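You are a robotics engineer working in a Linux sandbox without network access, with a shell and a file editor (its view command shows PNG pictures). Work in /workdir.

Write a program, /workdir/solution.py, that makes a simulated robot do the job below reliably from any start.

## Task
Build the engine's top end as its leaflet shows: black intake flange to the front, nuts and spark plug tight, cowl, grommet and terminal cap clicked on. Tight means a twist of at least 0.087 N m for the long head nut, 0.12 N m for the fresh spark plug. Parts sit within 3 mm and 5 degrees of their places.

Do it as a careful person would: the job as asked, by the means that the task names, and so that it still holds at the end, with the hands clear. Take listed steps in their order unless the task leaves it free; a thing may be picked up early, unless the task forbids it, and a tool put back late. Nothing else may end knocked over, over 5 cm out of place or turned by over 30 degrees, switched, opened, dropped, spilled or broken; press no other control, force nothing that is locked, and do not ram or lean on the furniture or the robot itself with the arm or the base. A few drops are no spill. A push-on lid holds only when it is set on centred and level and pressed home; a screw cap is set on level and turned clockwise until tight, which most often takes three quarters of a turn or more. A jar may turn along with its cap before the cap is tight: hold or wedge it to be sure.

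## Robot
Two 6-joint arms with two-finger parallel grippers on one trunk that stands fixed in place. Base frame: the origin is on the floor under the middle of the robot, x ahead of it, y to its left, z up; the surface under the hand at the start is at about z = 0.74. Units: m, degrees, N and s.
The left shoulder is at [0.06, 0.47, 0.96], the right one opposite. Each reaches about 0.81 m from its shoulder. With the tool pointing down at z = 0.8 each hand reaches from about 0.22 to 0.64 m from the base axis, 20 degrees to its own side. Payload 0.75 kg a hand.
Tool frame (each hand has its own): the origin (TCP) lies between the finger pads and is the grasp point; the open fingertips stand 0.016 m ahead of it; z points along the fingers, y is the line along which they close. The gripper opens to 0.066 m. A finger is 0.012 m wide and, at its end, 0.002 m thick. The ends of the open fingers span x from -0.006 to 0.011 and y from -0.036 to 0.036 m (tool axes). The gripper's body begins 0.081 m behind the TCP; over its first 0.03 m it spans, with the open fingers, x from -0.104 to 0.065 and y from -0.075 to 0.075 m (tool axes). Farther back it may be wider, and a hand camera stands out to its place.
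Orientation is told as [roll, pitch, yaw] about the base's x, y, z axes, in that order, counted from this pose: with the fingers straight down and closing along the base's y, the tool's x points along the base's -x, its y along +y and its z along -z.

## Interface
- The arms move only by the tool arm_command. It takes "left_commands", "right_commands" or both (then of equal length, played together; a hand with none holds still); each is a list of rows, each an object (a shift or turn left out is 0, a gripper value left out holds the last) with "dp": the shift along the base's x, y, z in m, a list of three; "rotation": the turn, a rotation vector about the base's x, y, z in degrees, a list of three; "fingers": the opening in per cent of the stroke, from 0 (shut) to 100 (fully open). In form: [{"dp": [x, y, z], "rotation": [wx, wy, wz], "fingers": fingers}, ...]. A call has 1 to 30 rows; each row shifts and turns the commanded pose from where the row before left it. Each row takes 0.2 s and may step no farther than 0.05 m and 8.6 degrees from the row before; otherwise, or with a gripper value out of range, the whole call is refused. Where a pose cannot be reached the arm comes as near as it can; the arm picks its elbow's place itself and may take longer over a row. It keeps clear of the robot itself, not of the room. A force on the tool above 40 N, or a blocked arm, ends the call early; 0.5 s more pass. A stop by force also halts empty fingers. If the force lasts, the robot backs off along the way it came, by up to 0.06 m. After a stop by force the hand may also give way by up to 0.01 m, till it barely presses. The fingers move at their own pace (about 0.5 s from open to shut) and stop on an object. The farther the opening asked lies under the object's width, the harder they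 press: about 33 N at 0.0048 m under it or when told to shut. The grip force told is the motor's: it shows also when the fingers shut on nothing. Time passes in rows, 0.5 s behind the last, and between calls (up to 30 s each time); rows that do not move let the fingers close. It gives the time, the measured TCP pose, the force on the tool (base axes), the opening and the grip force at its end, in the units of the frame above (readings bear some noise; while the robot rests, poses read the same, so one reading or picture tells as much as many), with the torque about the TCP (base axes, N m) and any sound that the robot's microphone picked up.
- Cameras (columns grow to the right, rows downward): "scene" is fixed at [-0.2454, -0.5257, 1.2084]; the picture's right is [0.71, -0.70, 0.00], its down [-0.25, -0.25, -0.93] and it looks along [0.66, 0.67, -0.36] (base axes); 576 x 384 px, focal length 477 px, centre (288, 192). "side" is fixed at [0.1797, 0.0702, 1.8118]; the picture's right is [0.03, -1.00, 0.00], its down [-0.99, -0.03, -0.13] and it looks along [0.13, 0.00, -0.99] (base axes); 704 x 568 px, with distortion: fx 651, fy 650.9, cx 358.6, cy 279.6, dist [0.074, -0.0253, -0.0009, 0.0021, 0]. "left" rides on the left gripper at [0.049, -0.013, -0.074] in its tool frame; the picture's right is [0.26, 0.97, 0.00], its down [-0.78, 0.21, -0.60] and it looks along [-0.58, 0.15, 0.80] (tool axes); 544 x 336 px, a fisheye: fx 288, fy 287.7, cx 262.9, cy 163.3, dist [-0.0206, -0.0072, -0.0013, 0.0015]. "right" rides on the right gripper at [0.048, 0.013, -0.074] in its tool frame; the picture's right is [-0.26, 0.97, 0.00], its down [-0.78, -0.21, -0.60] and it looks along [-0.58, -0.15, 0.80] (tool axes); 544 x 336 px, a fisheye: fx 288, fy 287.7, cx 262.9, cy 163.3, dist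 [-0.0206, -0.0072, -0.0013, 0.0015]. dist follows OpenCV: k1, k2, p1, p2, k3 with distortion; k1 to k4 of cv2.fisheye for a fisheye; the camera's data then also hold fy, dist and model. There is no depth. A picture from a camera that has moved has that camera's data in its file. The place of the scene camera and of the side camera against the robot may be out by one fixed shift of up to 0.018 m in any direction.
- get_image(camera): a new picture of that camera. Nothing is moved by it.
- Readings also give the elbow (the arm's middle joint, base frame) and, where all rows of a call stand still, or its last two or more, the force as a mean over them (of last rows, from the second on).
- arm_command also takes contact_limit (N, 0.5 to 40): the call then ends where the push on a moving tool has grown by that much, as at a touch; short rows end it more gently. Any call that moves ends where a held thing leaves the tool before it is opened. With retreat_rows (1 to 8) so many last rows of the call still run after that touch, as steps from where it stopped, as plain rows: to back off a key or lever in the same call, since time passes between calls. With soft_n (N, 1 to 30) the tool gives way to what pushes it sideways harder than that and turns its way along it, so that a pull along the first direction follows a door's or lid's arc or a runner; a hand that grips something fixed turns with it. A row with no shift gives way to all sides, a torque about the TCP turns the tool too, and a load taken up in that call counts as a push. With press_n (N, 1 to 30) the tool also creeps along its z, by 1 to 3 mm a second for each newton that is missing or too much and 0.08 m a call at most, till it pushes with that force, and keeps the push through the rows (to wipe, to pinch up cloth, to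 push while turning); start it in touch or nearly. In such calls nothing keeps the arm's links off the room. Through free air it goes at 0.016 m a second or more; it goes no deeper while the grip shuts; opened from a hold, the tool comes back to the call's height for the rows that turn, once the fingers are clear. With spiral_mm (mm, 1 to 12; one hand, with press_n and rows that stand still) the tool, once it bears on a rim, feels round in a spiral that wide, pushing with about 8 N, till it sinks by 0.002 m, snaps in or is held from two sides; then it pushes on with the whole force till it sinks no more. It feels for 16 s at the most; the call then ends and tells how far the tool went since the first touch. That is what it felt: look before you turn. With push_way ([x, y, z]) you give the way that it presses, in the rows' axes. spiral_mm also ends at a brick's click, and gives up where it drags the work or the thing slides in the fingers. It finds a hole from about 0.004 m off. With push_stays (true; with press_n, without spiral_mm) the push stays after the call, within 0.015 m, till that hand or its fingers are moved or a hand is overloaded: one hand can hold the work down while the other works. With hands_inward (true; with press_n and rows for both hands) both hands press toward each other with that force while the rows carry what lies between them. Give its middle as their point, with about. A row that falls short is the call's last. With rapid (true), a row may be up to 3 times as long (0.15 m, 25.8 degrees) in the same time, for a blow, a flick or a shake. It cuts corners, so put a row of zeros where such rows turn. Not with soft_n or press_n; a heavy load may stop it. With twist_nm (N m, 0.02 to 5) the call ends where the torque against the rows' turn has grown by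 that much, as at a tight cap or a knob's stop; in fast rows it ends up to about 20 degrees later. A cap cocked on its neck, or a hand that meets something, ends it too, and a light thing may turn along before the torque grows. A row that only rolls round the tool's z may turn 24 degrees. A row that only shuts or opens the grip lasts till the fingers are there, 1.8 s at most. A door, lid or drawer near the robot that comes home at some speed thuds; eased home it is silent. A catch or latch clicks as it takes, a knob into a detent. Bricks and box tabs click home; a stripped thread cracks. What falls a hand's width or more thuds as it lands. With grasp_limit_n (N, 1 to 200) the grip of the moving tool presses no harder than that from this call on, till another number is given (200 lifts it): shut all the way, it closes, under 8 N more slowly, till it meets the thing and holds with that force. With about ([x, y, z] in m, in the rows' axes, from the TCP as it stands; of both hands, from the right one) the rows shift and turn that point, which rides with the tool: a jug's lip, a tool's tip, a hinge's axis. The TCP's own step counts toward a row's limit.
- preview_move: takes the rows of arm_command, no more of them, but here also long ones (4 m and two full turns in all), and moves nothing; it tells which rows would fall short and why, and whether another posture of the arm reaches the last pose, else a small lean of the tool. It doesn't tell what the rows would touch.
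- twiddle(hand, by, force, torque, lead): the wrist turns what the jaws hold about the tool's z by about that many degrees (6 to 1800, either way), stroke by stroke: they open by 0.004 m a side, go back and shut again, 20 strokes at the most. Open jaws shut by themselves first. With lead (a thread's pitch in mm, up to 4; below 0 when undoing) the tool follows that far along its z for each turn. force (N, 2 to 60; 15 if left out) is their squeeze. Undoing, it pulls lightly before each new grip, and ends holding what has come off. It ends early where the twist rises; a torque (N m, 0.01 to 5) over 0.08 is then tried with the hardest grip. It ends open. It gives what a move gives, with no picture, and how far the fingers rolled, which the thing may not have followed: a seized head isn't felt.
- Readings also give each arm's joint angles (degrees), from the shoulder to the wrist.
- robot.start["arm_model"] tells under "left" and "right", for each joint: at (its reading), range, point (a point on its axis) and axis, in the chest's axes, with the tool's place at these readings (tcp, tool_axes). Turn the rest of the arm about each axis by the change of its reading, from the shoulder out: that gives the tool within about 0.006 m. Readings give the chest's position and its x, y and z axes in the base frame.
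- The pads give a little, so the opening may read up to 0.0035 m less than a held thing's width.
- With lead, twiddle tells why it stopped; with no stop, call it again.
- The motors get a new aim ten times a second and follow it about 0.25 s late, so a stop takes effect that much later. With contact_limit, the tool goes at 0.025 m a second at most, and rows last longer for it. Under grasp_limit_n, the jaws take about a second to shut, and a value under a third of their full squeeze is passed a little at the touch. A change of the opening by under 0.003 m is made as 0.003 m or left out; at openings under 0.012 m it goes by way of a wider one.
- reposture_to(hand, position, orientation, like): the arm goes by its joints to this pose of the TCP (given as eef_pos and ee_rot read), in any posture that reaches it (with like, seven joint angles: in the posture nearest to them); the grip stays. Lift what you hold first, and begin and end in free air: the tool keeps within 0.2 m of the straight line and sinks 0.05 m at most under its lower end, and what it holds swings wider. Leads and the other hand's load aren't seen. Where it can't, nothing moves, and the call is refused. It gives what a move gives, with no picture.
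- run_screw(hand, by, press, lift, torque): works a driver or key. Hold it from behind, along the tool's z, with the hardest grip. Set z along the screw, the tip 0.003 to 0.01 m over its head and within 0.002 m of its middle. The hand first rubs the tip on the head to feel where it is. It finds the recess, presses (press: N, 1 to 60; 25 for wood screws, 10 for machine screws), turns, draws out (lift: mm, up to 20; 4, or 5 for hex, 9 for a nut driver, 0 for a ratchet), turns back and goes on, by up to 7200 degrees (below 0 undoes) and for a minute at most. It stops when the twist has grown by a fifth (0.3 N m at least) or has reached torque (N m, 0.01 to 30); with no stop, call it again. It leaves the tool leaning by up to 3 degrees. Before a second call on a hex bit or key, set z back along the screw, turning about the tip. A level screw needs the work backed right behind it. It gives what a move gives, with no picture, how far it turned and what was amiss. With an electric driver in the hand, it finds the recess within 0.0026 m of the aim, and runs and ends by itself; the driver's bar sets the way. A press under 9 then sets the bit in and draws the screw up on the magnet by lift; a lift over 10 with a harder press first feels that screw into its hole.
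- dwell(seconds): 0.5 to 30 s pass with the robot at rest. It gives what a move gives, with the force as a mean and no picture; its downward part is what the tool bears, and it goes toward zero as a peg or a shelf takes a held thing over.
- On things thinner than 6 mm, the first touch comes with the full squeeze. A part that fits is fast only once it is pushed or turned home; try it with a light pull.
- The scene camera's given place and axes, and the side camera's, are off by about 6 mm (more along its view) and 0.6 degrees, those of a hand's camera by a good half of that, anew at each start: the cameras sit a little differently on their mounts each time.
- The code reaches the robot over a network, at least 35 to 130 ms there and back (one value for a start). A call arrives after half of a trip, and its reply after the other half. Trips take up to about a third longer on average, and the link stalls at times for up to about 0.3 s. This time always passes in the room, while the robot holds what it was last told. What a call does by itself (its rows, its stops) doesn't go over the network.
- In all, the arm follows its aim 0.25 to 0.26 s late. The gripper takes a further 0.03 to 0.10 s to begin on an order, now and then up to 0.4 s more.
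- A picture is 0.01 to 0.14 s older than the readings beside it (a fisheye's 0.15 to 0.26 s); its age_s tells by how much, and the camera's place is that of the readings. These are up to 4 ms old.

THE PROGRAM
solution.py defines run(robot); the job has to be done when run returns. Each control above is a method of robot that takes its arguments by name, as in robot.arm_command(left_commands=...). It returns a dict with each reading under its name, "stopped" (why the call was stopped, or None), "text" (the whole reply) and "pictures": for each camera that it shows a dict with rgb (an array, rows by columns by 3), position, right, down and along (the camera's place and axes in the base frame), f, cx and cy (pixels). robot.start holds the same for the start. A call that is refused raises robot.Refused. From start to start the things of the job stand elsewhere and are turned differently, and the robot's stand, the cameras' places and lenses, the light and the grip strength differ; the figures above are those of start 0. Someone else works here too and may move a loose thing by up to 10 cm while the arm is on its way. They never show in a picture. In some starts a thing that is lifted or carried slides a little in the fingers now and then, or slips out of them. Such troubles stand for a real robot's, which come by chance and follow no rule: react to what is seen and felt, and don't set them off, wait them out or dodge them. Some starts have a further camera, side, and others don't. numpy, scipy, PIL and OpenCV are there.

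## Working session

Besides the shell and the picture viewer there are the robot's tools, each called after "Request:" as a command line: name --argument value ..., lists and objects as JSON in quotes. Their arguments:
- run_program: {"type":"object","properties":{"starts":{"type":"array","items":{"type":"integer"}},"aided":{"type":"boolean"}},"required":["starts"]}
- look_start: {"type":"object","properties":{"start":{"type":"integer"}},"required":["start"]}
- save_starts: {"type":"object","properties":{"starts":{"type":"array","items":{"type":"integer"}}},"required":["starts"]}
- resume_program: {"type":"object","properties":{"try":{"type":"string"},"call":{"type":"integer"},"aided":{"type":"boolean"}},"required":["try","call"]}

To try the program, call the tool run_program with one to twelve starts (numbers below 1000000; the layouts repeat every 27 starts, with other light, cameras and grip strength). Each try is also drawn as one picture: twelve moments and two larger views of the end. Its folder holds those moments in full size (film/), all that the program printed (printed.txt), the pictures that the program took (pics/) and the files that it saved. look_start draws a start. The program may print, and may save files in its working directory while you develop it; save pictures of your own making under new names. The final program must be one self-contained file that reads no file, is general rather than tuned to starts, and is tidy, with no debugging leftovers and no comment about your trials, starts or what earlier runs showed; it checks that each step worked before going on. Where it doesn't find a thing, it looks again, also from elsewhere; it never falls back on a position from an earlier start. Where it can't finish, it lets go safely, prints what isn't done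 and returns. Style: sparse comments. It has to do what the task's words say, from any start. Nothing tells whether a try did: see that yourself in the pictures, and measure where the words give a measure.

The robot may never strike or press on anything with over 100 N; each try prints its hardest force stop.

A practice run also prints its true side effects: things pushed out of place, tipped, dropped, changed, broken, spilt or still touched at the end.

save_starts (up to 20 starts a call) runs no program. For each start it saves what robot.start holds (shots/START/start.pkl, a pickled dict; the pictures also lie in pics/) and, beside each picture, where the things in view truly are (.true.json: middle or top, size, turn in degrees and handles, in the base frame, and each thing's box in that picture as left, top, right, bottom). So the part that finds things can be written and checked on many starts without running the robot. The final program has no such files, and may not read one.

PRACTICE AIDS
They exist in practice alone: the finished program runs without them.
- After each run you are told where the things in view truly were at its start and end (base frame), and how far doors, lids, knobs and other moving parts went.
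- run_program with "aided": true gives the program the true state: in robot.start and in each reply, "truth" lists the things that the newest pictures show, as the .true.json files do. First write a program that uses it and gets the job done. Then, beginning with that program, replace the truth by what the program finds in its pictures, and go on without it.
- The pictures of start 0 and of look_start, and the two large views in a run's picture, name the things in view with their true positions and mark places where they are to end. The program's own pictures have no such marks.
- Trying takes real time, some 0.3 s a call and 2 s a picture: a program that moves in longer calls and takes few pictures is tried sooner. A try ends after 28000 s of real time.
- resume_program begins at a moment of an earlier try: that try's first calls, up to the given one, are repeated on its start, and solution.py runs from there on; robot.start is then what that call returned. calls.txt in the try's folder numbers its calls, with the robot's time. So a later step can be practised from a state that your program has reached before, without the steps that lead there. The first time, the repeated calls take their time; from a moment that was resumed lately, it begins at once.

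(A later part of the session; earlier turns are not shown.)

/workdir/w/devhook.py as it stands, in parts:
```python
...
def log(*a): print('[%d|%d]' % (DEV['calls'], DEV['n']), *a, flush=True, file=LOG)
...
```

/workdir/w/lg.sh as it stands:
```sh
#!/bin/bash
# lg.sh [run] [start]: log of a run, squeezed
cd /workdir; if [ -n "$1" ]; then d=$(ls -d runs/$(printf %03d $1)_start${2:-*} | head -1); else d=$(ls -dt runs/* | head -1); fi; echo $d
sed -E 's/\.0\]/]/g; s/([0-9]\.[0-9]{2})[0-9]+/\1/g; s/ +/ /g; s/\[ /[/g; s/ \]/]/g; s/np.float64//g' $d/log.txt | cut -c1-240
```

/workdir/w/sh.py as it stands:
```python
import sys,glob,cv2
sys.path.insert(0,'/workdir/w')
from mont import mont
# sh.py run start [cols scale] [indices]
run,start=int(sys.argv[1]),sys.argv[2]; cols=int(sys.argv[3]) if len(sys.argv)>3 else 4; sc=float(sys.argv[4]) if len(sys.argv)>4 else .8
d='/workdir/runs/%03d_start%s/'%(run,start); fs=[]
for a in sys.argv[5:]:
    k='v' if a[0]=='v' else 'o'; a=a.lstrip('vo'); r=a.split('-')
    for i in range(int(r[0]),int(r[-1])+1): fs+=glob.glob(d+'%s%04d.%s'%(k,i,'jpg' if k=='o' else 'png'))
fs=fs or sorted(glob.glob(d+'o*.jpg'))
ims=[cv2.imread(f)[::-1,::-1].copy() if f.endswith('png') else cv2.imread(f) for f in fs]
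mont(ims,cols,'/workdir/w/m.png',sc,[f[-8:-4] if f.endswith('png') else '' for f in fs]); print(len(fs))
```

```bash
cd /workdir; cat /tmp/p1a.log /tmp/p1b.log | cut -c1-300; w/lg.sh 37 | wc; w/lg.sh 37 | head -100
```

```text
2 37s base L93(1)t0S barr L104(36)t30S copp L33(24)t48 head L14(13)t36 wash R20(20)t36 wash R9(9)t24 wash R25(19)t42 wash R84(77)t30 nut R21(19)t48 nut R102(46)t54S nut R268(108)t66S nut R260(209)t72 spar R15(14)t36 cowl R15(14)t36 grom R12(12)t36 term R92(85)t78
3 38s base L10(7)t6 barr L8(7)t18 copp L4(3)t6 head L4(4)t12 wash R14(13)t24 wash R9(8)t12 wash R23(17)t36 wash R55(48)t18 nut R15(13)t36 nut R7(4)t12 nut R11(10)t24 nut R52(32)t72 spar R37(36)t30 cowl R9(9)t24 grom R9(9)t24 term Linf(inf)t108
4 29s base L35(30)t42 barr L53(1)t0S copp L18(17)t36 head L11(11)t30 wash R14(14)t24 wash R7(7)t12 wash R17(10)t24 wash R16(10)t24 nut R13(12)t30 nut R5(4)t12 nut R11(10)t24 nut R78(51)t60 spar R9(9)t24 cowl R10(9)t24 grom R115(113)t48 term R8(8)t24
5 36s base L21(18)t24 barr L10(9)t24 copp L11(9)t18 head L7(7)t18 wash R11(11)t18 wash R3(3)t6 wash R12(10)t24 wash R10(8)t18 nut R10(9)t24 nut R4(4)t6 nut R10(9)t24 nut R41(30)t66 spar R101(89)t78 cowl R7(6)t18 grom R7(7)t18 term R29(24)t72
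6 40s base L18(14)t24 barr L20(19)t24 copp L11(7)t18 head L7(7)t18 wash R8(8)t18 wash R21(21)t0 wash R40(37)t12 wash R36(29)t6 nut R8(7)t18 nut R1(0)t0 nut R8(7)t12 nut R42(31)t66 spar R5(4)t12 cowl R7(7)t18 grom R4(4)t12 term R5(4)t12
7 39s base Linf(267)t60 barr L102(42)t30S copp R37(36)t36 head L22(22)t48 wash R17(17)t30 wash R5(5)t12 wash R55(46)t18 wash R74(72)t36 nut R15(14)t36 nut R7(6)t18 nut R10(10)t24 nut R48(36)t48 spar R11(8)t24 cowl R11(11)t30 grom R10(10)t30 term R9(9)t30
8 43s base L23(15)t18 barr L12(11)t30 copp L11(9)t24 head L16(13)t36 wash R17(17)t36 wash R9(7)t18 wash R76(67)t30 wash R74(68)t30 nut R18(16)t42 nut R10(9)t24 nut L19(16)t30 nut R95(36)t54S spar R189(152)t72 cowl R15(14)t36 grom R10(10)t30 term R12(12)t36
9 39s base L113(100)t42 barr L26(23)t48 copp L25(22)t48 head L16(16)t36 wash R11(11)t18 wash R1(1)t0 wash R7(5)t12 wash R74(73)t24 nut R9(8)t18 nut R13(10)t18 nut R50(38)t72 nut R54(41)t60 spar R5(4)t12 cowl R6(6)t18 grom R8(8)t24 term Linf(inf)t108
10 30s base L25(18)t18 barr L13(12)t30 copp L11(10)t24 head L6(6)t18 wash R19(19)t36 wash R10(10)t24 wash R26(18)t42 wash R73(67)t30 nut R34(23)t42 nut R13(12)t30 nut R40(38)t48 nut R313(58)t66S spar R14(13)t36 cowl R20(19)t42 grom R12(12)t36 term R13(13)t36
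11 36s base L6(5)t0 barr L3(2)t0 copp L1(1)t0 head L0(0)t0 wash R57(40)t48 wash R14(14)t36 wash L1(1)t0 wash L28(28)t0 nut L11(10)t30 nut L16(15)t30 nut L50(40)t66 nut R66(45)t54 spar L30(29)t12 cowl L29(28)t36 grom L597(597)t12 term R19(19)t48
12 32s base L17(14)t18 barr L11(10)t24 copp L9(7)t18 head L6(6)t18 wash R19(19)t36 wash R10(10)t24 wash L24(24)t36 wash R73(67)t30 nut L19(19)t24 nut L10(9)t24 nut R44(38)t48 nut R105(49)t54S spar R14(13)t36 cowl R15(15)t36 grom R12(12)t36 term R11(11)t36
13 29s base L22(18)t18 barr L12(11)t30 copp L11(10)t24 head L7(7)t18 wash R18(17)t36 wash R7(7)t18 wash L25(24)t42 wash R78(63)t24 nut R37(35)t42 nut R11(10)t24 nut R36(35)t36 nut R74(49)t48 spar R14(13)t36 cowl R15(14)t36 grom R10(10)t30 term R37(33)t72
14 34s base L15(12)t18 barr L24(23)t18 copp L11(9)t24 head L6(5)t18 wash R40(26)t54 wash R18(18)t42 wash L15(15)t30 wash R71(21)t0S nut R53(4)t12S nut R27(24)t48 nut L5(4)t12 nut L62(46)t48 spar R51(6)t18S cowl R41(34)t54 grom R35(29)t48 term R24(24)t54
15 34s base L5(4)t0 barr L4(3)t0 copp L2(1)t0 head L1(1)t0 wash R18(17)t36 wash R10(10)t24 wash L16(16)t6 wash L68(68)t24 nut L15(14)t36 nut R12(11)t30 nut L130(108)t78 nut L126(115)t66 spar R15(13)t36 cowl R20(17)t36 grom R371(368)t60 term R13(13)t36
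16 32s base L36(31)t36 barr L50(47)t48 copp L15(14)t30 head R9(8)t24 wash R12(12)t24 wash R5(5)t12 wash R15(9)t24 wash R52(47)t18 nut R12(12)t30 nut R41(31)t66 nut R52(30)t66 nut R54(31)t66 spar R9(9)t24 cowl R9(9)t24 grom R7(7)t24 term R7(7)t24
17 37s base L45(30)t42 barr L99(12)t36S copp L26(23)t48 head L15(15)t36 wash R38(27)t54 wash R20(17)t36 wash R37(21)t48 wash R104(24)t0S nut R63(6)t18S nut R22(21)t48 nut R36(27)t54 nut R267(157)t60S spar R151(57)t96S cowl R127(108)t48 grom R26(25)t48 term R33(33)t54
18 42s base L26(20)t42 barr L71(19)t12S copp L19(18)t36 head L10(10)t30 wash R15(15)t24 wash R5(5)t12 wash R18(12)t30 wash R20(13)t24 nut R13(12)t30 nut R6(5)t18 nut R10(9)t24 nut R56(38)t48 spar R9(8)t24 cowl R9(8)t24 grom R12(12)t36 term R29(25)t66
19 37s base L18(15)t18 barr L47(4)t0S copp L10(7)t18 head L7(6)t18 wash R19(18)t36 wash R9(8)t18 wash R25(18)t42 wash R70(63)t24 nut R18(17)t42 nut R10(9)t24 nut L11(10)t30 nut R12(11)t30 spar R14(13)t36 cowl R20(19)t36 grom R11(10)t30 term R11(11)t30
20 30s base L24(21)t36 barr L77(24)t24S copp L16(15)t36 head L13(11)t30 wash R23(21)t42 wash R12(12)t30 wash R29(21)t48 wash R85(24)t0S nut R33(23)t54 nut R14(14)t36 nut R82(32)t72 nut R213(130)t60S spar R45(44)t48 cowl R25(21)t48 grom R28(28)t48 term R16(15)t42
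21 31s base L10(7)t6 barr L8(7)t18 copp L4(3)t6 head L4(4)t12 wash R22(22)t30 wash R5(5)t12 wash R24(17)t36 wash R83(81)t42 nut R15(14)t36 nut R7(6)t18 nut R13(12)t30 nut R53(30)t66 spar R12(11)t30 cowl R12(11)t30 grom R7(7)t24 term R9(8)t24
22 31s base L30(21)t36 barr L88(36)t24S copp L18(16)t36 head L11(11)t30 wash R14(14)t24 wash R7(7)t12 wash R16(9)t24 wash R52(46)t18 nut R13(12)t30 nut R6(6)t12 nut R16(15)t30 nut R55(29)t60 spar R9(9)t24 cowl R13(12)t30 grom R7(7)t24 term R19(19)t42
23 28s base L24(21)t24 barr L42(41)t24 copp L10(9)t24 head L6(6)t18 wash R11(11)t18 wash R2(2)t0 wash R11(7)t12 wash R42(36)t6 nut R7(6)t18 nut R1(0)t0 nut R7(6)t12 nut R66(34)t78 spar R5(4)t12 cowl R7(6)t18 grom R4(4)t12 term R25(24)t48
24 37s base L5(4)t0 barr L3(2)t0 copp L1(1)t0 head L2(1)t0 wash L42(40)t42 wash L6(5)t6 wash R73(32)t6S wash R110(91)t48 nut L9(8)t24 nut R30(22)t48 nut R49(12)t30S nut L49(40)t60 spar L24(23)t36 cowl L41(37)t48 grom R42(42)t54 term R24(24)t54
25 42s base L16(13)t18 barr L65(20)t6S copp L8(7)t18 head L9(9)t18 wash R19(19)t36 wash R10(10)t24 wash L22(22)t36 wash R72(66)t30 nut L23(22)t36 nut R10(9)t24 nut R15(14)t36 nut R20(12)t30 spar R127(105)t54 cowl R15(15)t36 grom R11(9)t30 term R12(12)t36
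26 28s base L6(5)t0 barr L20(18)t6 copp L2(1)t0 head L0(0)t0 wash R20(20)t36 wash R13(13)t24 wash L22(22)t6 wash R85(60)t24 nut L15(14)t18 nut R12(9)t24 nut R41(40)t36 nut R21(20)t36 spar R14(13)t36 cowl R14(14)t36 grom R14(13)t36 term R47(41)t78
    593    9854   52642
runs/037_start135
[144|45] found barrel [((0.68), array([-131., 372., 23.]), 1)]
[144|45] found cowl [((0.92), array([10., -253., 20.]), 0)]
[144|45] found base gasket [((0.89), array([-136., 270., 15.]), 1)]
[144|45] found copper gasket [((0.89), array([-136., 180., 16.]), 0)]
[144|45] found head [((0.74), array([91., 183., 13.]), 0)]
[144|45] found grommet [((0.94), array([68., -136., 6.]), 1)]
[144|45] found gasket rails [((0.51), array([-135., 225., 8.]), 1)]
[144|45] found washer rack [((0.7), array([-156., -225., 7.]), 0)]
[144|45] found plug block [((0.76), array([-25., -150., 8.]), 1)]
[144|45] found terminal cap [((0.93), array([120., -168., 16.]), 0)]
[144|45] found spark plug [((0.65), array([-25., -150., 27.]), 1)]
[144|45] found nut [((0.67), array([-89., -172., 8.]), 1), ((0.65), array([-176., -95., 8.]), 1), ((0.62), array([-121., -185., 8.]), 0), ((0.61), array([-13., -100., 8.]), 1)]
[144|45] found washer [((0.94), array([-159., -171., 7.]), 2), ((0.92), array([-155., -281., 11.]), 46), ((0.82), array([-155., -203., 16.]), 5), ((0.82), array([-157., -235., 7.]), 2)]
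[144|45] === deliver 0 base gasket t=188 real 166
[144|45] plan base gasket left cost 10 direct 10 pick 7 way 9 w 60 tilt 6 
[152|47] examine base gasket left [((0.95), array([-0.3 , 0.4 , 0.62]), 1)] TRUE[-135. 270. 16.] err[-0.9 0.7 0.] yaw 0 tilt 0
[152|47] plan base gasket left cost 10 direct 10 pick 7 way 9 w 60 tilt 6 
[155|48] last look 0.95/214 [0. 0. -0. 0.3 0. -0.2] TRUE[-135. 270. 16.] err[-1.1 0.7 0.3] yaw 0 tilt 0
[160|48] at grasp [-0.8 -0.2 -1.] pinch 0.0 F [0. -0. 5.]
[161|48] gap 59.5 for 60 force 6.7
[162|48] watch [240. 10. 83. 0.] 65
[168|50] measure 0.87/195 0.57/138 anchors 0.80 0.83 hand [-0. 0.1 0.1 -0.2 -0.3 -0.5] grip [-0.6 -0.9 -1.1 -0. 0. 0.3] at [-0.2 -1.4 169.] lean 1.1 gap 59.5 F [0. -1. 1.] TRUE[0. -1. 170.] err[-0.2 -0.4 -0.3] yaw -0 tilt 1
[172|52] measure 0.82/194 0.68/152 anchors 0.69 0.80 hand [0.1 -0. -0.1 -0.1 0.1 -0.1] grip [0.1 0.2 0.1 -0. -0. -0.1] at [0.4 2.3 159.8] lean 0.5 gap 59.5 F [-2. 2. -0.] TRUE[0. 2. 161.] err[0.4 0.3 -0.4] yaw -0 tilt 1
[181|52] hover [-0.1 -0.1 0.3 -0.6 -0.9 3.3]
[185|54] measure 0.81/181 0.74/112 anchors 0.65 0.74 hand [-0. 0.1 0.1 0.2 0.1 0.3] grip [0. -0.8 -0.1 0.1 0. -0.1] at [-0.4 0.3 144.9] lean 1.1 gap 59.5 F [1. -2. 1.] TRUE[-1. 0. 146.] err[0.6 0.3 -0.3] yaw -0 tilt 1
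[189|56] measure 0.79/165 0.70/104 anchors 0.60 0.79 hand [0.1 -0.1 -0.1 -0. 0.1 -0.2] grip [-0.1 0.1 0.3 0.2 -0.1 -0.2] at [-0.6 1. 111.1] lean 0.4 gap 59.5 F [2. -3. 2.] TRUE[-1. 1. 112.] err[0.4 0. -0.1] yaw -0 tilt 1
[193|58] measure 0.73/137 0.72/47 anchors 0.67 0.70 hand [-0. -0.3 0. -0.3 -0.1 -0.4] grip [0.5 0. 0.1 0. 0. -0.1] at [-0.6 0.9 91.1] lean 0.8 gap 59.4 F [0. 0. 14.] TRUE[0. 1. 92.] err[-0.6 -0.2 -0.2] yaw -0 tilt 1
[200|60] check base gasket 0.54 [0.7 -0.9 -0.1] lean 1.5 yaw -180 TRUE[0. -1. 83.] err[0.7 0. -0.5] yaw 0 tilt 0
[200|60] === deliver 1 barrel t=283 real 243
[200|60] plan barrel left cost 8 direct 8 pick 7 way 33 w 58 tilt 12 
[209|62] examine barrel left [((0.87), array([0.21, -0.58, 0.6]), 0)] TRUE[-131. 374. 24.] err[-0.6 0.1 0.] yaw -0 tilt 0
[212|63] intake 0.40
[212|63] plan barrel left cost 9 direct 9 pick 6 way 8 w 58 tilt 12 
[215|64] last look 0.91/395 [0. -0. 0. 0.1 0.2 0.] TRUE[-131. 374. 24.] err[-0.7 -0. -0.] yaw -0 tilt 0
[223|64] at grasp [-0.2 0.3 -0.5] pinch 0.0 F [1. 1. 2.]
[224|64] gap 57.5 for 58 force 32.9
[225|64] watch [200. 10. 83. 0.] 42
[230|66] measure 0.73/342 0.69/349 anchors 0.55 0.81 hand [0.3 0. 0.2 -0.5 -0.3 1.2] grip [0.4 -1.1 0.3 -0.7 -0.2 0.1] at [-4. 1.2 166.] lean 1.8 gap 57.5 F [0. -0. -1.] TRUE[-7. 0. 189.] err[0.1 0.5 1.] yaw -0 tilt 0
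[234|68] measure 0.77/343 0.72/323 anchors 0.53 0.79 hand [-0.1 0. -0. 0.2 0.3 -0.1] grip [-0.3 0.7 -0.3 0.6 0.2 -0.1] at [1.8 0.7 159.] lean 1.1 gap 57.5 F [6. -6. -1.] TRUE[-1. 0. 182.] err[0.2 1. 1.] yaw 1 tilt 2
[242|68] hover [0.1 -0.1 0.1 0.3 -0.1 1.2]
[246|70] measure 0.83/342 0.23/472 anchors 0.58 0.83 hand [-0.1 0. 0.2 0.1 0.2 0.6] grip [-0.6 0.1 -0.3 0.2 0.5 -0.3] at [-0.1 -0.4 144.] lean 0.7 gap 57.5 F [-0. -0. -0.] TRUE[-3. -1. 166.] err[0.2 0.5 2.] yaw 1 tilt 0
[250|72] measure 0.88/343 0.30/450 anchors 0.44 0.75 hand [0.4 0.2 0.1 0.5 -0.8 -0.1] grip [0.1 -1.5 0.1 -1.1 -0.1 -0.1] at [-0.3 0.9 115.3] lean 2.0 gap 57.5 F [-1. 1. -1.] TRUE[-3. 0. 137.] err[-0.4 0.1 2.3] yaw 1 tilt 1
[251|72] hover [0.3 0.2 0.2 0.2 0.7 -0.6]
[255|74] measure 0.67/319 0.33/386 anchors 0.37 0.69 hand [-0.1 0. 0.3 -0.1 0.1 0.7] grip [0. 0.2 0.1 0.1 0. 0.1] at [-0.7 0.1 103.] lean 0.5 gap 57.5 F [0. -0. -1.] TRUE[-3. 0. 125.] err[-0.5 0.1 2.] yaw 1 tilt 1
[259|76] measure 0.75/291 0.49/316 anchors 0.44 0.74 hand [-0.2 -0.1 -0.2 -0.4 0.3 -1.4] grip [0.3 -1. 0.2 -0.8 -0.3 0.1] at [-0.3 0.9 84.5] lean 0.9 gap 57.5 F [0. 1. 6.] TRUE[-3. 0. 108.] err[-0.5 0.6 0.4] yaw 0 tilt 1
[266|78] check barrel 0.69 [-0. 0.3 0.2] lean 0.3 yaw -1 TRUE[-3. 0. 108.] err[-0.1 0.2 -0.5] yaw 0 tilt 0
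[266|78] === deliver 2 copper gasket t=365 real 320
[266|78] plan copper gasket left cost 4 direct 4 pick 3 way 32 w 54 tilt 6 
[274|80] examine copper gasket left [((0.95), array([-0.19, 0.62, -0.27]), 1)] TRUE[-136. 180. 16.] err[-0.3 0.6 -0.2] yaw -90 tilt 0
[274|80] plan copper gasket left cost 4 direct 4 pick 3 way 32 w 54 tilt 6 
[277|81] last look 0.89/206 [0. -0. -0. 0.1 -0.1 -0.2] TRUE[-136. 180. 16.] err[-0.3 0.6 0.1] yaw 90 tilt 0
[285|81] at grasp [-0.3 0.7 -0.8] pinch 0.0 F [-0. -0. 3.]
[286|81] gap 54.0 for 54 force 4.3
[287|81] watch [240. 10. 83. 0.] 48
[292|83] measure 0.86/187 0.53/188 anchors 0.64 0.64 hand [0.3 -0.1 0.2 -0.5 0. -0.1] grip [-0.5 -0.5 -1.4 0.2 0. 0.5] at [-1.3 0.7 167.9] lean 0.7 gap 53.6 F [1. -1. 2.] TRUE[-1. 0. 168.] err[-0.3 0.7 0.4] yaw -90 tilt 1
[296|85] measure 0.85/187 0.37/196 anchors 0.62 0.62 hand [0.3 -0.1 0.1 -0.1 -0.3 0.3] grip [0.3 0.4 -0.1 0. 0. -0.2] at [1.9 1.2 160.9] lean 1.2 gap 53.6 F [-5. 6. -1.] TRUE[2. 1. 161.] err[-0.1 0.2 0.4] yaw 90 tilt 0
[299|85] hover [0.3 0.1 -0.1 0.4 -0.3 2.2]
[303|87] measure 0.71/168 0.48/168 anchors 0.58 0.59 hand [-0.2 -0. 0.1 0.1 0.4 -0.1] grip [-0.7 2.6 -0.3 0.3 -0.1 -1.3] at [-0.7 0.3 147.] lean 2.8 gap 53.6 F [-3. 3. -1.] TRUE[0. 0. 147.] err[-0.7 0.2 0.5] yaw 90 tilt 2
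[307|89] measure 0.75/162 0.52/163 anchors 0.66 0.57 hand [-0.1 0. 0.5 0.1 -1. -0.1] grip [0. -0.4 -0.3 0.1 -0.1 0.] at [0.4 -0.9 143.] lean 0.6 gap 53.6 F [4. -4. 2.] TRUE[1. -1. 143.] err[-0.6 0.1 0.5] yaw -89 tilt 1
[314|91] check copper gasket 0.74 [0.5 -0.9 0.7] lean 0.5 yaw -179 TRUE[0. -1. 132.] err[0.5 0.1 0.6] yaw -89 tilt 0
[314|91] === deliver 3 head t=425 real 400
[314|91] plan head left cost 2 direct 2 pick 2 way 179 w 22 tilt 6 
[322|93] examine head left [((0.8), array([-0.25, 0.33, 0.22]), 1)] TRUE[91. 183. 14.] err[-0. 0.2 -0.8] yaw -0 tilt 0
[322|93] plan head left cost 2 direct 2 pick 2 way 179 w 22 tilt 6 
[325|94] last look 0.74/296 [0. -0. -0. -0. 0. -0.2] TRUE[91. 183. 14.] err[-0.1 0.2 -0.5] yaw -0 tilt 0
[329|94] at grasp [0.5 -0.5 0.9] pinch 0.0 F [-4. 1. 2.]
[330|94] gap 22.4 for 22 force 33.1
[331|94] watch [240. 10. 113. 0.] 46
[336|96] measure 0.72/236 0.42/281 anchors 0.55 0.60 hand [0.1 -0. -0.2 -0.2 -0.4 1.3] grip [-0.2 -0.3 -0.2 -0.6 -0. 0.1] at [-5.3 -2.7 169.2] lean 0.4 gap 22.4 F [0. -0. 0.] TRUE[-5. -3. 181.] err[-0.2 0.4 1.8] yaw 0 tilt 1
[340|98] measure 0.74/236 0.41/283 anchors 0.71 0.62 hand [0. 0. 0. 0.2 -0.3 -0.6] grip [0.3 0.5 0. -0. -0. 0.1] at [2.9 3.5 160.8] lean 0.7 gap 22.4 F [1. -2. 0.] TRUE[3. 4. 174.] err[-0. -0.6 0.4] yaw -0 tilt 1
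[349|98] hover [0. 0.1 0.3 1.2 0.9 2.8]
[353|100] measure 0.78/237 0.42/283 anchors 0.61 0.60 hand [-0.1 -0. 0.1 -0.1 0.8 -0.1] grip [0.1 0.5 0. 0.3 -0.1 -0.2] at [3.3 1.4 158.1] lean 0.4 gap 22.4 F [3. -4. 2.] TRUE[3. 1. 171.] err[0.3 0.4 0.7] yaw -1 tilt 0
[363|100] hover [-0.4 -0.4 -0.2 -0.4 -1.7 7.2]
[367|102] measure 0.78/236 0.46/279 anchors 0.58 0.58 hand [0.1 0. -0.1 -0.1 0. 0.2] grip [-0. 1. -0.1 0.4 0. -0.2] at [-0.5 -2.7 157.8] lean 0.3 gap 22.4 F [1. -0. 14.] TRUE[-1. -3. 171.] err[0.5 0.4 0.4] yaw -0 tilt 0
[377|102] hover [-0.3 -0. 0.1 0.5 -1.7 4.8]
[381|104] measure 0.78/235 0.45/280 anchors 0.69 0.61 hand [0. -0. 0.2 0.2 0.1 -0.] grip [-0.2 0.8 0.3 0.4 0.1 -0.3] at [1.2 -2.1 158.] lean 0.3 gap 22.4 F [-0. 1. 14.] TRUE[1. -2. 171.] err[0.1 -0. 0.6] yaw -0 tilt 0
[391|104] hover [-0.2 -0.2 -0. 1.5 0.4 2.3]
[395|106] measure 0.82/229 0.49/276 anchors 0.56 0.58 hand [-0.1 0.1 -0.1 0.1 -0.3 -0.2] grip [0.1 0.2 0. 0.1 -0. -0.] at [1.1 -0.3 145.9] lean 0.4 gap 22.4 F [0. -0. 0.] TRUE[1. -1. 159.] err[0.2 0.7 0.5] yaw -0 tilt 0
[399|108] measure 0.68/212 0.44/255 anchors 0.67 0.65 hand [-0.1 -0.1 -0.1 -0.1 0.2 -0.7] grip [0.3 0.1 -0.2 0.1 -0.1 -0.2] at [-0.8 0.4 133.4] lean 0.2 gap 22.4 F [8. -6. -2.] TRUE[-1. 0. 147.] err[0.2 0.5 0.1] yaw 0 tilt 0
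[406|110] check head 0.56 [0.2 -0.8 0.8] lean 0.8 yaw 179 TRUE[0. -1. 147.] err[0.3 0.4 -0.3] yaw -1 tilt 0
[406|110] === deliver 4 washer t=520 real 484
[406|110] plan washer right cost 18 direct 18 pick 12 way 14 w 14 tilt 24 
[414|112] examine washer right [((0.88), array([-0.32, -0.55, -0.02]), 0)] TRUE[-155. -203. 16.] err[-0.7 -0.1 -0.1] yaw 0 tilt 0
[414|112] plan washer right cost 19 direct 19 pick 13 way 14 w 14 tilt 24 
[417|113] last look 0.92/38 [0. 0. -0. -0.1 0.2 0.] TRUE[-155. -203. 16.] err[-0.7 -0.3 0.2] yaw 0 tilt 0
[425|113] at grasp [3.7 3. 0.7] pinch 0.0 F [-2. -2. 2.]
[428|113] at grasp [-1. -1. -0.6] pinch 0.0 F [-0. 0. 1.]
[434|113] at grasp [1.5 1.7 0.9] pinch 0.0 F [-2. -1. 1.]
[437|113] at grasp [0.1 -0.3 -0.5] pinch 0.0 F [0. -0. 2.]
[438|113] gap 13.0 for 14 force 10.0
[439|113] watch [200. 30. -106. 40.] 47
[445|115] measure 0.69/26 0.39/31 anchors 0.60 0.65 hand [-0.2 0.3 -0. -0.5 -0.1 0.3] grip [0.4 -1.1 -0.2 -0.7 0. 0.9] at [19.2 18.6 170.3] lean 1.0 gap 12.9 F [-2. -3. 1.] TRUE[19. 18. 171.] err[0.2 0.6 0.1] yaw 0 tilt 1
[449|117] measure 0.70/27 0.53/32 anchors 0.51 0.64 hand [0.1 0.1 -0.1 0.2 -0.1 0.2] grip [-0.4 -0.8 0.1 -0.1 -0.3 0.2] at [19.5 20.7 162.4] lean 1.0 gap 12.9 F [-1. -2. 1.] TRUE[19. 21. 163.] err[0.5 -0.3 0.2] yaw -0 tilt 1
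[458|117] hover [0.3 -0.4 0.1 1.5 1.2 9.7]
[462|119] measure 0.65/26 0.61/31 anchors 0.56 0.64 hand [0.1 -0. -0. 0.1 -0. -0.] grip [0. -1.8 -0. -0.7 0. 0.3] at [21.8 21.8 157.] lean 2.2 gap 12.6 F [4. 6. 2.] TRUE[21. 21. 158.] err[0.7 0.7 -0.2] yaw -0 tilt 1
[472|119] hover [-0.1 0. 0. -0.4 -1.4 1.8]
[476|121] measure 0.55/29 0.65/34 anchors 0.57 0.67 hand [0.1 -0. 0.1 -0.3 0. 0.1] grip [0.3 3.6 -0.1 -4. -0.7 -0.1] at [21.4 19.3 156.2] lean 3.6 gap 12.6 F [7. 9. 0.] TRUE[19. 17. 157.] err[2.4 2.4 0.] yaw 0 tilt 17
[479|121] hover [-0.3 0.3 0.2 0.2 -0.3 1.6]
[483|123] measure 0.67/30 0.88/24 anchors 0.58 0.59 hand [0. -0.1 0.1 -0.4 -0.8 0.] grip [-1.1 -31.3 0.1 1.6 0.7 -0.8] at [18.9 19.4 155.4] lean 31.4 gap 12.6 F [-4. -6. 6.] TRUE[18. 19. 156.] err[0.6 0.1 0.1] yaw 0 tilt 26
```

```bash
cd /workdir; cat > w/lg.sh <<'EOF'
#!/bin/bash
# lg.sh [run] [start]: log of a run, squeezed
cd /workdir; if [ -n "$1" ]; then d=$(ls -d runs/$(printf %03d $1)_start${2:-*} | head -1); else d=$(ls -dt runs/* | head -1); fi; echo $d
sed -E 's/np.float64//g; s/array//g; s/\.0\]/]/g; s/([0-9]\.[0-9]{2})[0-9]+/\1/g; s/ +/ /g; s/\[ /[/g; s/ \]/]/g; s/([0-9])\.([] ,])/\1\2/g; s/-0([] ,])/0\1/g; s/([^0-9])0\./\1./g; s/anchors/A/; s/ hand \[[^]]*\]//; s/measure/M/; s/ yaw -?0//' $d/log.txt | cut -c1-200
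EOF
w/lg.sh 37 | sed -n '101,215p'
```

```text
[484|123] TROUBLE the right arm cannot reach that far
[488|123] set down [.1 0 -.3 -.3 .3 -.9] F [0 2 1]
[491|123] === deliver 4 washer t=617 real 617
[491|123] plan washer right cost 19 direct 19 pick 13 way 14 w 14 tilt 24 
[499|125] examine washer right [((.91), ([-.66, -.2 , .07]), 2)] TRUE[-156 -202 16] err[-.4 -.5 -.1] tilt 0
[499|125] plan washer right cost 19 direct 19 pick 13 way 14 w 14 tilt 24 
[502|126] last look .89/38 [0 0 0 -.1 0 0] TRUE[-156 -202 16] err[-.4 -.6 .2] tilt 0
[507|126] at grasp [1.4 1.1 -.4] pinch .0 F [-2 -2 2]
[509|126] at grasp [.8 .8 -1] pinch .0 F [-2 -2 2]
[510|126] gap 13.5 for 14 force 9.8
[511|126] watch [200 30 -106 -40] 47
[517|128] M .93/27 .38/32 A .64 .55 grip [-.7 -1 .3 .1 0 .5] at [18.2 19 168.5] lean .7 gap 13.3 F [-4 -6 -2] TRUE[19 19 169] err[-.8 0 .3] tilt 1
[521|130] M .81/27 .39/33 A .69 .56 grip [-.7 -1.7 .3 -.2 -.2 .5] at [20.1 19.7 161.3] lean 1.4 gap 13.3 F [-1 -1 0] TRUE[20 20 162] err[.1 -.3 .1] tilt 0
[530|130] hover [.4 -.4 .2 2.3 0 6.4]
[534|132] M .85/27 .58/33 A .64 .60 grip [1.3 -.1 -.4 -.4 0 .2] at [24.1 20.9 156.7] lean 1.7 gap 13.3 F [5 8 1] TRUE[24 21 158] err[0 -.1 -.5] tilt 1
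[539|132] hover [-.2 0 -.1 -.8 .2 3.1]
[543|134] M .78/23 .63/30 A .69 .57 grip [0 3.7 0 .1 0 -.4] at [19.8 20.4 153.9] lean 3.6 gap 13.3 F [6 8 2] TRUE[20 20 155] err[-.2 .4 -.3] tilt 1
[550|136] check washer .47 [-.4 .1 .6] lean .5 yaw 45 TRUE[20 20 148] err[-.4 .1 -.2] tilt 0
[550|136] === deliver 5 washer t=690 real 740
[550|136] plan washer right cost 40 direct 40 pick 39 way 30 w 14 tilt 12 
[558|138] examine washer right [((.93), ([-.21, -.59, -.15]), 1)] TRUE[-156 -235 7] err[-1.2 -.6 -.2] tilt 0
[558|138] plan washer right cost 45 direct 45 pick 45 way 30 w 14 tilt 12 
[561|139] last look .82/34 [0 0 0 .1 0 0] TRUE[-156 -235 7] err[-1.2 -.6 -.3] tilt 0
[569|139] at grasp [.4 -.5 -.1] pinch 2.0 F [-5 -7 16]
[570|139] gap 12.3 for 14 force 10.4
[571|139] watch [200 20 -112 40] 65
[576|141] M .85/26 .50/28 A .70 .55 grip [-1 .7 .2 -4.2 -.3 1.4] at [-18.4 -18.1 168.2] lean 1.5 gap 12.3 F [-1 -2 0] TRUE[-18 -18 169] err[-.4 -.1 0] tilt 2
[580|143] M .65/26 .38/29 A .69 .53 grip [-.2 .3 0 -.2 0 0] at [-19.7 -19.8 163.4] lean .4 gap 12.3 F [6 8 0] TRUE[-20 -20 164] err[.3 .2 .2] tilt 1
[581|143] hover [-.1 .4 0 -.2 -.2 3]
[582|143] STOP arm_command stopped in row 1 (right hand): the held thing left the tool; the commanded pose is now the Md one []
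[582|143] TROUBLE the washer slipped from the fingers
[594|145] check washer .48 [.2 -.2 1] lean .6 yaw 46 TRUE[-20 -20 148] err[.2 -.1 .2] tilt 0
[594|145] === deliver 6 washer t=764 real 803
[594|145] plan washer left cost 64 direct 64 pick 64 way 32 w 14 tilt 24 
[602|147] examine washer left [((.92), ([.47, -.49, -.05]), 2)] TRUE[-159 -171 7] err[.2 -.3 -.1] tilt 0
[602|147] plan washer right cost 63 direct 63 pick 59 way 32 w 14 tilt 24 
[610|149] examine washer right [((.95), ([-.82, .1 , .06]), 2)] TRUE[-159 -171 7] err[-.6 -.2 .1] tilt 0
[610|149] plan washer left cost 66 direct 66 pick 65 way 32 w 14 tilt 24 
[614|150] last look .85/34 [0 0 0 0 .1 .1] TRUE[-159 -171 7] err[.2 -.4 -.1] tilt 0
[622|150] at grasp [1.5 -1.6 .6] pinch 2.0 F [2 0 10]
[629|150] at grasp [-.2 -5.2 1.9] pinch 2.0 F [0 -1 2]
[636|150] at grasp [-.2 .1 .6] pinch 2.0 F [-3 6 5]
[643|150] at grasp [-.7 1 .9] pinch 2.0 F [-1 5 11]
[644|150] gap 15.2 for 14 force 9.9
[645|150] TROUBLE the washer slipped from the fingers
[647|150] === deliver 6 washer t=858 real 870
[647|150] plan washer right cost 47 direct 47 pick 31 way 16 w 14 tilt 36 
[655|152] examine washer right [((.74), ([-.56, -.81, -.03]), 44)] TRUE[-155 -281 11] err[-.5 -.7 -.1] tilt 43
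[655|152] plan washer right cost 58 direct 58 pick 54 way 32 w 14 tilt 24 
[658|153] last look .89/37 [0 0 0 .1 -.1 -.1] TRUE[-155 -281 11] err[-.5 -.4 -.5] tilt 43
[664|153] at grasp [1.7 2.5 1] pinch .0 F [-1 -2 1]
[667|153] at grasp [1.9 .1 .2] pinch .0 F [-1 -2 2]
[674|153] at grasp [1.6 0 -.2] pinch .0 F [-2 -3 2]
[679|153] at grasp [.3 -.9 -.2] pinch .0 F [-2 -2 2]
[680|153] gap 13.3 for 14 force 10.1
[681|153] watch [200 30 -94 40] 38
[686|155] M .93/28 .55/31 A .62 .59 grip [-.8 -1.9 .4 -.1 -.2 .4] at [-22.5 17.3 172.3] lean 2.1 gap 13.3 F [1 2 2] TRUE[-22 17 173] err[-.5 .3 .1] tilt 2
[690|157] M .96/27 .44/34 A .57 .58 grip [.1 .2 0 -.1 0 .1] at [-23.3 21.9 162] lean .1 gap 13.3 F [-5 -6 0] TRUE[-23 21 162] err[-.3 .9 .8] tilt 1
[699|157] hover [.2 -.1 0 -.4 1.3 2]
[703|159] M .60/15 .77/30 A .58 .51 grip [.7 34 -.7 .8 .2 -2.1] at [-20.9 19.8 153.6] lean 34.0 gap 12.5 F [-1 -1 4] TRUE[-20 21 155] err[-.9 -.8 -.7] tilt 43
[707|159] hover [.2 .2 -.2 -.2 .7 2.3]
[711|161] M .86/22 .47/32 A .49 .61 grip [-.5 6.2 1.1 -4.2 -.1 .6] at [-20.6 24.9 158.8] lean 5.4 gap 12.5 F [-1 -2 7] TRUE[-20 22 157] err[-.5 3 2.6] tilt 9
[721|161] hover [.3 -.2 0 1.6 1 5.1]
[725|163] M .88/26 .43/37 A .55 .53 grip [.8 1.6 -1.6 .8 0 4.5] at [-19.1 27.8 157.8] lean 2.0 gap 12.3 F [-7 -6 12] TRUE[-19 21 159] err[-.1 6.8 -.4] tilt 6
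[735|163] hover [.3 -.3 .3 1.3 2.2 3.5]
[739|165] M .85/27 .43/35 A .50 .59 grip [.8 .6 -1.4 .3 -.1 -.7] at [-17.3 23.5 159.5] lean 2.1 gap 12.3 F [-8 -8 12] TRUE[-17 17 160] err[-.4 6.5 .3] tilt 4
[749|165] hover [.1 -.2 0 1 -.6 4.5]
[753|167] M .96/27 .49/35 A .57 .50 grip [.1 0 -.4 -1.9 .5 4.2] at [-18 25.4 160.3] lean 1.0 gap 12.5 F [0 -6 12] TRUE[-18 15 161] err[0 10.4 .1] tilt 2
[763|167] hover [-.1 -.3 .6 -4.9 2.4 2.3]
[767|169] M 1.00/31 .24/37 A .50 .59 grip [0 .2 -.1 -.8 -.1 1.6] at [-25.7 23.9 159.1] lean .5 gap 12.3 F [-13 -7 16] TRUE[-24 12 160] err[-1.7 11.8 -.1] tilt 2
[777|169] hover [.3 -.3 -1 7.9 -4.2 4]
[781|171] M .84/31 .26/35 A .37 .53 grip [1.3 -.4 -2.8 -1.6 -.1 -.1] at [-10.6 16.9 161.4] lean 4.2 gap 12.3 F [0 -14 16] TRUE[-11 4 161] err[.4 12.9 1.2] tilt 5
[791|171] hover [.3 -.5 -.9 8 -4 6.3]
[795|173] M .86/28 .31/35 A .50 .53 grip [.2 -.7 -.5 0 .4 .1] at [-10.6 16.6 161.7] lean 2.3 gap 12.3 F [4 -17 21] TRUE[-11 4 162] err[.4 12.6 .5] tilt 2
[796|173] TROUBLE the washer does not go on
[805|173] STOP arm_command stopped in row 2 (right hand): the arm was blocked (hand on something outside); the commanded pose is now the Md one []
[805|173] set down [-.3 -.1 2.2 -9.9 -1.2 2.4] F [-1 -1 1]
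[808|173] === deliver 6 washer t=1020 real 2463
[808|173] plan washer left cost 20 direct 20 pick 13 way 15 w 14 tilt 30 
[816|175] examine washer left [((.93), ([-2.64, 4.01, -8.98]), 2)] TRUE[-159 -171 7] err[.3 -.3 -.2] tilt 0
[816|175] plan washer right cost 62 direct 62 pick 46 way 25 w 14 tilt 18 
[824|177] examine washer right [((.96), ([-.89, .22, -.06]), 3)] TRUE[-159 -171 7] err[-.6 -.1 -.2] tilt 0
[824|177] plan washer right cost 66 direct 66 pick 62 way 32 w 14 tilt 24 
[828|178] last look .74/23 [0 0 0 -.3 0 0] TRUE[-159 -171 7] err[-.5 -.1 -.1] tilt 0
[836|178] at grasp [-.6 .3 1] pinch 2.0 F [-14 4 20]
[843|178] at grasp [12.9 -5.7 .7] pinch 2.0 F [7 -2 16]
[850|178] at grasp [19.2 -16.3 -.8] pinch 2.0 F [-3 0 13]
[857|178] at grasp [15.5 -3 3.7] pinch 2.0 F [8 2 12]
[858|178] gap .8 for 14 force 1.8
[860|178] TROUBLE the fingers missed the washer
[860|178] === deliver 6 washer t=1114 real 2526
[860|178] plan washer right cost 63 direct 63 pick 59 way 32 w 14 tilt 24 
[868|180] examine washer right [] TRUE[-175 -174 2] err[15.5 2.9 4.9] tilt 0
[868|180] TROUBLE the washer is no longer where it was
[868|180] === deliver 6 washer t=1133 real 2541
[881|184] found washer [((.79), ([-175, -173, 1]), 3)]
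[881|184] plan washer right cost 96 direct 96 pick 93 way 32 w 14 tilt 24 
[888|186] examine washer right [((.73), ([-.54, .86, .16]), 2)] TRUE[-175 -172 1] err[-.5 .1 .4] tilt 0
[888|186] plan washer right cost 69 direct 69 pick 65 way 32 w 14 tilt 24 
[891|187] last look .36/33 [0 0 0 0 -.1 .1] TRUE[-175 -172 1] err[-.5 0 .7] tilt 0
[891|187] TROUBLE the washer seems to have moved
[891|187] === deliver 6 washer t=1181 real 2579
[891|187] plan washer right cost 69 direct 69 pick 65 way 32 w 14 tilt 24 
[898|189] examine washer right [((.91), ([.39, -1.16, .38]), 2)] TRUE[-175 -174 2] err[-.1 .8 .1] tilt 0
[898|189] plan washer right cost 75 direct 75 pick 71 way 32 w 14 tilt 24 
[901|190] last look .69/36 [0 0 0 .1 .2 0] TRUE[-175 -174 2] err[-.2 .7 .4] tilt 0
[909|190] at grasp [-18.5 22.4 1] pinch 2.0 F [-2 -3 2]
[916|190] at grasp [.1 9.3 .3] pinch 2.0 F [-4 -4 3]
[923|190] at grasp [-1.5 -1.5 1.6] pinch 2.0 F [-2 -4 18]
[930|190] at grasp [-17.5 10.1 .5] pinch 2.0 F [0 -1 6]
[931|190] gap .0 for 14 force 25.8
[933|190] TROUBLE the fingers missed the washer
[933|190] === deliver 6 washer t=1243 real 2626
[933|190] plan washer right cost 76 direct 76 pick 72 way 32 w 14 tilt 24 
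[940|192] examine washer right [] TRUE[-180 -162 2] err[4.8 -11.3 .4] tilt 12
```

```bash
cd /workdir; for f in w/x[1-5].py; do echo "--- $f"; head -c 900 $f; done; ls runs | tr '\n' ' ' | cut -c1-900
```

```text
--- w/x1.py
_fv=fit_view
def fit_view(view,*a,**k):
    s=view.hand.local.copy(); r=_fv(view,*a,**k)
    if DEV.get('v',1): log('fit %.2f'%r[0],offset(view.hand.local,s))
    return r
def park(arm):
    s=1 if arm.side=='left' else -1
    return joints_for(inverse(arm.shoulder)@tool_pose((330,s*330,1040),-s*25,3))
def run(robot):
    rig=Rig(robot); engine=Frame(np.eye(4),CRANKCASE)
    for arm in rig.arms: arm.reset(park(arm))
    for arm in rig.arms:
        m=arm.mount; log(arm.side,fit_fingers(arm),offset(arm.mount,m))
        log(find_engine(arm,engine)); log(calibrate(arm,engine),arm.calibration.values)
        DEV['v']=0
        az=heading(-arm.base[:3,3]); T=tool_pose((0,0,185),az,30); q=arm.calibration.joints(T); arm.follow(arm.arc(q)); L=[]
        def rec(tag,pic=True):
            e=offset(arm.hand,T); x=np.zeros(6)
            if pic:
                v=arm.look(); s,_=fit_view(v,[engine--- w/x2.py
def park(arm):
    s=1 if arm.side=='left' else -1
    return joints_for(inverse(arm.shoulder)@tool_pose((330,s*330,1040),-s*25,3))
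def run(robot):
    rig=Rig(robot); out={}
    for arm in rig.arms: arm.reset(park(arm))
    for arm in rig.arms:
        s=1 if arm.side=='left' else -1
        T=inverse(arm.shoulder)@tool_pose((490,s*0,960),-s*48,35); q0=joints_for(T); arm.follow(arm.arc(q0))
        def P(): return offset(links(arm.q)[2],T)
        def loc(L):
            L=np.array(L); R=turn('z',q0[0])[:3,:3]; return np.c_[L[:,3:]@R,L[:,:3]@R]
        J=np.eye(6)
        for name,n,rows in (('j1 1row',1,1),('j1 4rows',1,4),('j1 12rows',1,12)):
            arm.follow([q0-J[1]*2]); arm.follow(np.linspace(q0-J[1]*2,q0,3)[1:]); c=arm.command.copy(); A=[];B=[]
            for i in range(7):
                arm.send(np.linspace(c,c-J[1]*3,3)[1:]); arm.send(np.linspace(c-J[1]*3,c-J[1]*.7,3)[1--- w/x3.py
_fv=fit_view
def fit_view(view,*a,**k):
    s=view.hand.local.copy(); r=_fv(view,*a,**k)
    if DEV.get('v',1): log('fit %.2f'%r[0],offset(view.hand.local,s))
    return r
def park(arm):
    s=1 if arm.side=='left' else -1
    return joints_for(inverse(arm.shoulder)@tool_pose((330,s*330,1040),-s*25,3))
def run(robot):
    print('read ok',os.path.exists('/workdir/w/dev.py'),os.getcwd())
    rig=Rig(robot); engine=Frame(np.eye(4),CRANKCASE); out={}
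    for arm in rig.arms: arm.reset(park(arm))
    floor=np.full(Relief.SIZE,0,np.float32); x=np.arange(Relief.SIZE[0])+Relief.CORNER[0]
    floor+=np.clip(2.3*(x-130),65,270)[:,None]
    R=Relief([engine],floor)
    for arm in rig.arms:
        m=arm.mount; log(arm.side,fit_fingers(arm),offset(arm.mount,m))
        log(find_engine(arm,engine)); log(calibrate(arm,engine),arm.calibration.values)
        s=1 if arm.side=='left' else -1; n0=DEV['n']--- w/x4.py
def park(arm):
    s=1 if arm.side=='left' else -1
    return joints_for(inverse(arm.shoulder)@tool_pose((330,s*330,1040),-s*25,3))
def run(robot):
    rig=resumed_rig(robot,13); engine=Frame(np.eye(4),CRANKCASE); T=shots()
    floor=np.full(Relief.SIZE,0,np.float32); x=np.arange(Relief.SIZE[0])+Relief.CORNER[0]
    floor+=np.clip(2.3*(x-150),0,270)[:,None]; floor[x<195-ORIGIN[0]]=92; floor[:,880:]=np.maximum(floor[:,880:],50)
    R=Relief([engine]+[Frame(shift(*p[:2]),Shape(rod(s[:2].max()*.7,0,p[2]+s[2]/2))) for n,p,y,t,s in T],floor)
    seen=set(); index=[]
    for arm in rig.arms:
        for n,p,y,t,s in T:
            if (p[1]>0)!=(arm.side=='left') or (n,t>20) in seen: continue
            if START==5 and not (t>60 or 'barrel' in n or 'head' in n[-4:]): continue
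            seen.add((n,t>20)); outward=heading(p-arm.base[:3,3]); D=165 if s.max()>50 else 135
            for el,az i--- w/x5.py
def run(robot):
    rig=Rig(robot); b=Bench(rig); b.parts=truth_parts(); dev_fixtures(b)
    for arm in rig.arms:
        s=1 if arm.side=='left' else -1; arm.reset(joints_for(inverse(arm.shoulder)@tool_pose((330,s*370,1040),-s*20,3)))
    for arm in rig.arms:
        log(fit_fingers(arm),find_engine(arm,b.engine),calibrate(arm,b.engine),arm.calibration.values)
        s=1 if arm.side=='left' else -1; R=b.relief(); n=DEV['n']
        for i,xx in enumerate((-160,-30,100)):
            for j,yy in enumerate(((80,210,340) if s>0 else (-40,-150,-260))[::(-1)**i]):
                v=b.vantage(arm,np.array([xx,yy,0.]),280,85,30*(-1)**(i+j),R)
                if v and len(v.outline(b.engine))>120:
                    sup,H=fit_view(v,[b.engine],reach=8)
                    if sup>.6: arm.calibration.learn(v.q,v.hand.local,H)
        log('survey',n,DEV['n'],arm.calibration.values); b.park(arm)
 003_start5 004_start0 005_start0 006_start0 007_start0 008_start0 008_start26 008_start5 009_start0 009_start26 009_start5 010_start0 011_start0 011_start17 012_start0 013_start0 013_start17 013_start5 014_start0 015_start5 016_start0 016_start17 016_start5 016_start7 017_start0 018_start0 019_start0 020_start0 021_start0 022_start0 023_start0 024_start0 025_start0 026_start0 027_start0 028_start0 029_start0 030_start0 031_start0 032_start0 033_start0 034_start108 034_start109 034_start110 034_start111 034_start112 034_start113 034_start114 034_start115 034_start116 035_start117 035_start118 035_start119 035_start120 035_start121 035_start122 035_start123 035_start124 035_start125 036_start117 036_start122 036_start124 036_start126 036_start127 036_start128 036_start129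 036_start130 036_start131 036_start132 036_start133 036_start134 037_start135 
```

```bash
cd /workdir; python w/sh.py 37 135 6 .6 158-169
```

```text
12
```

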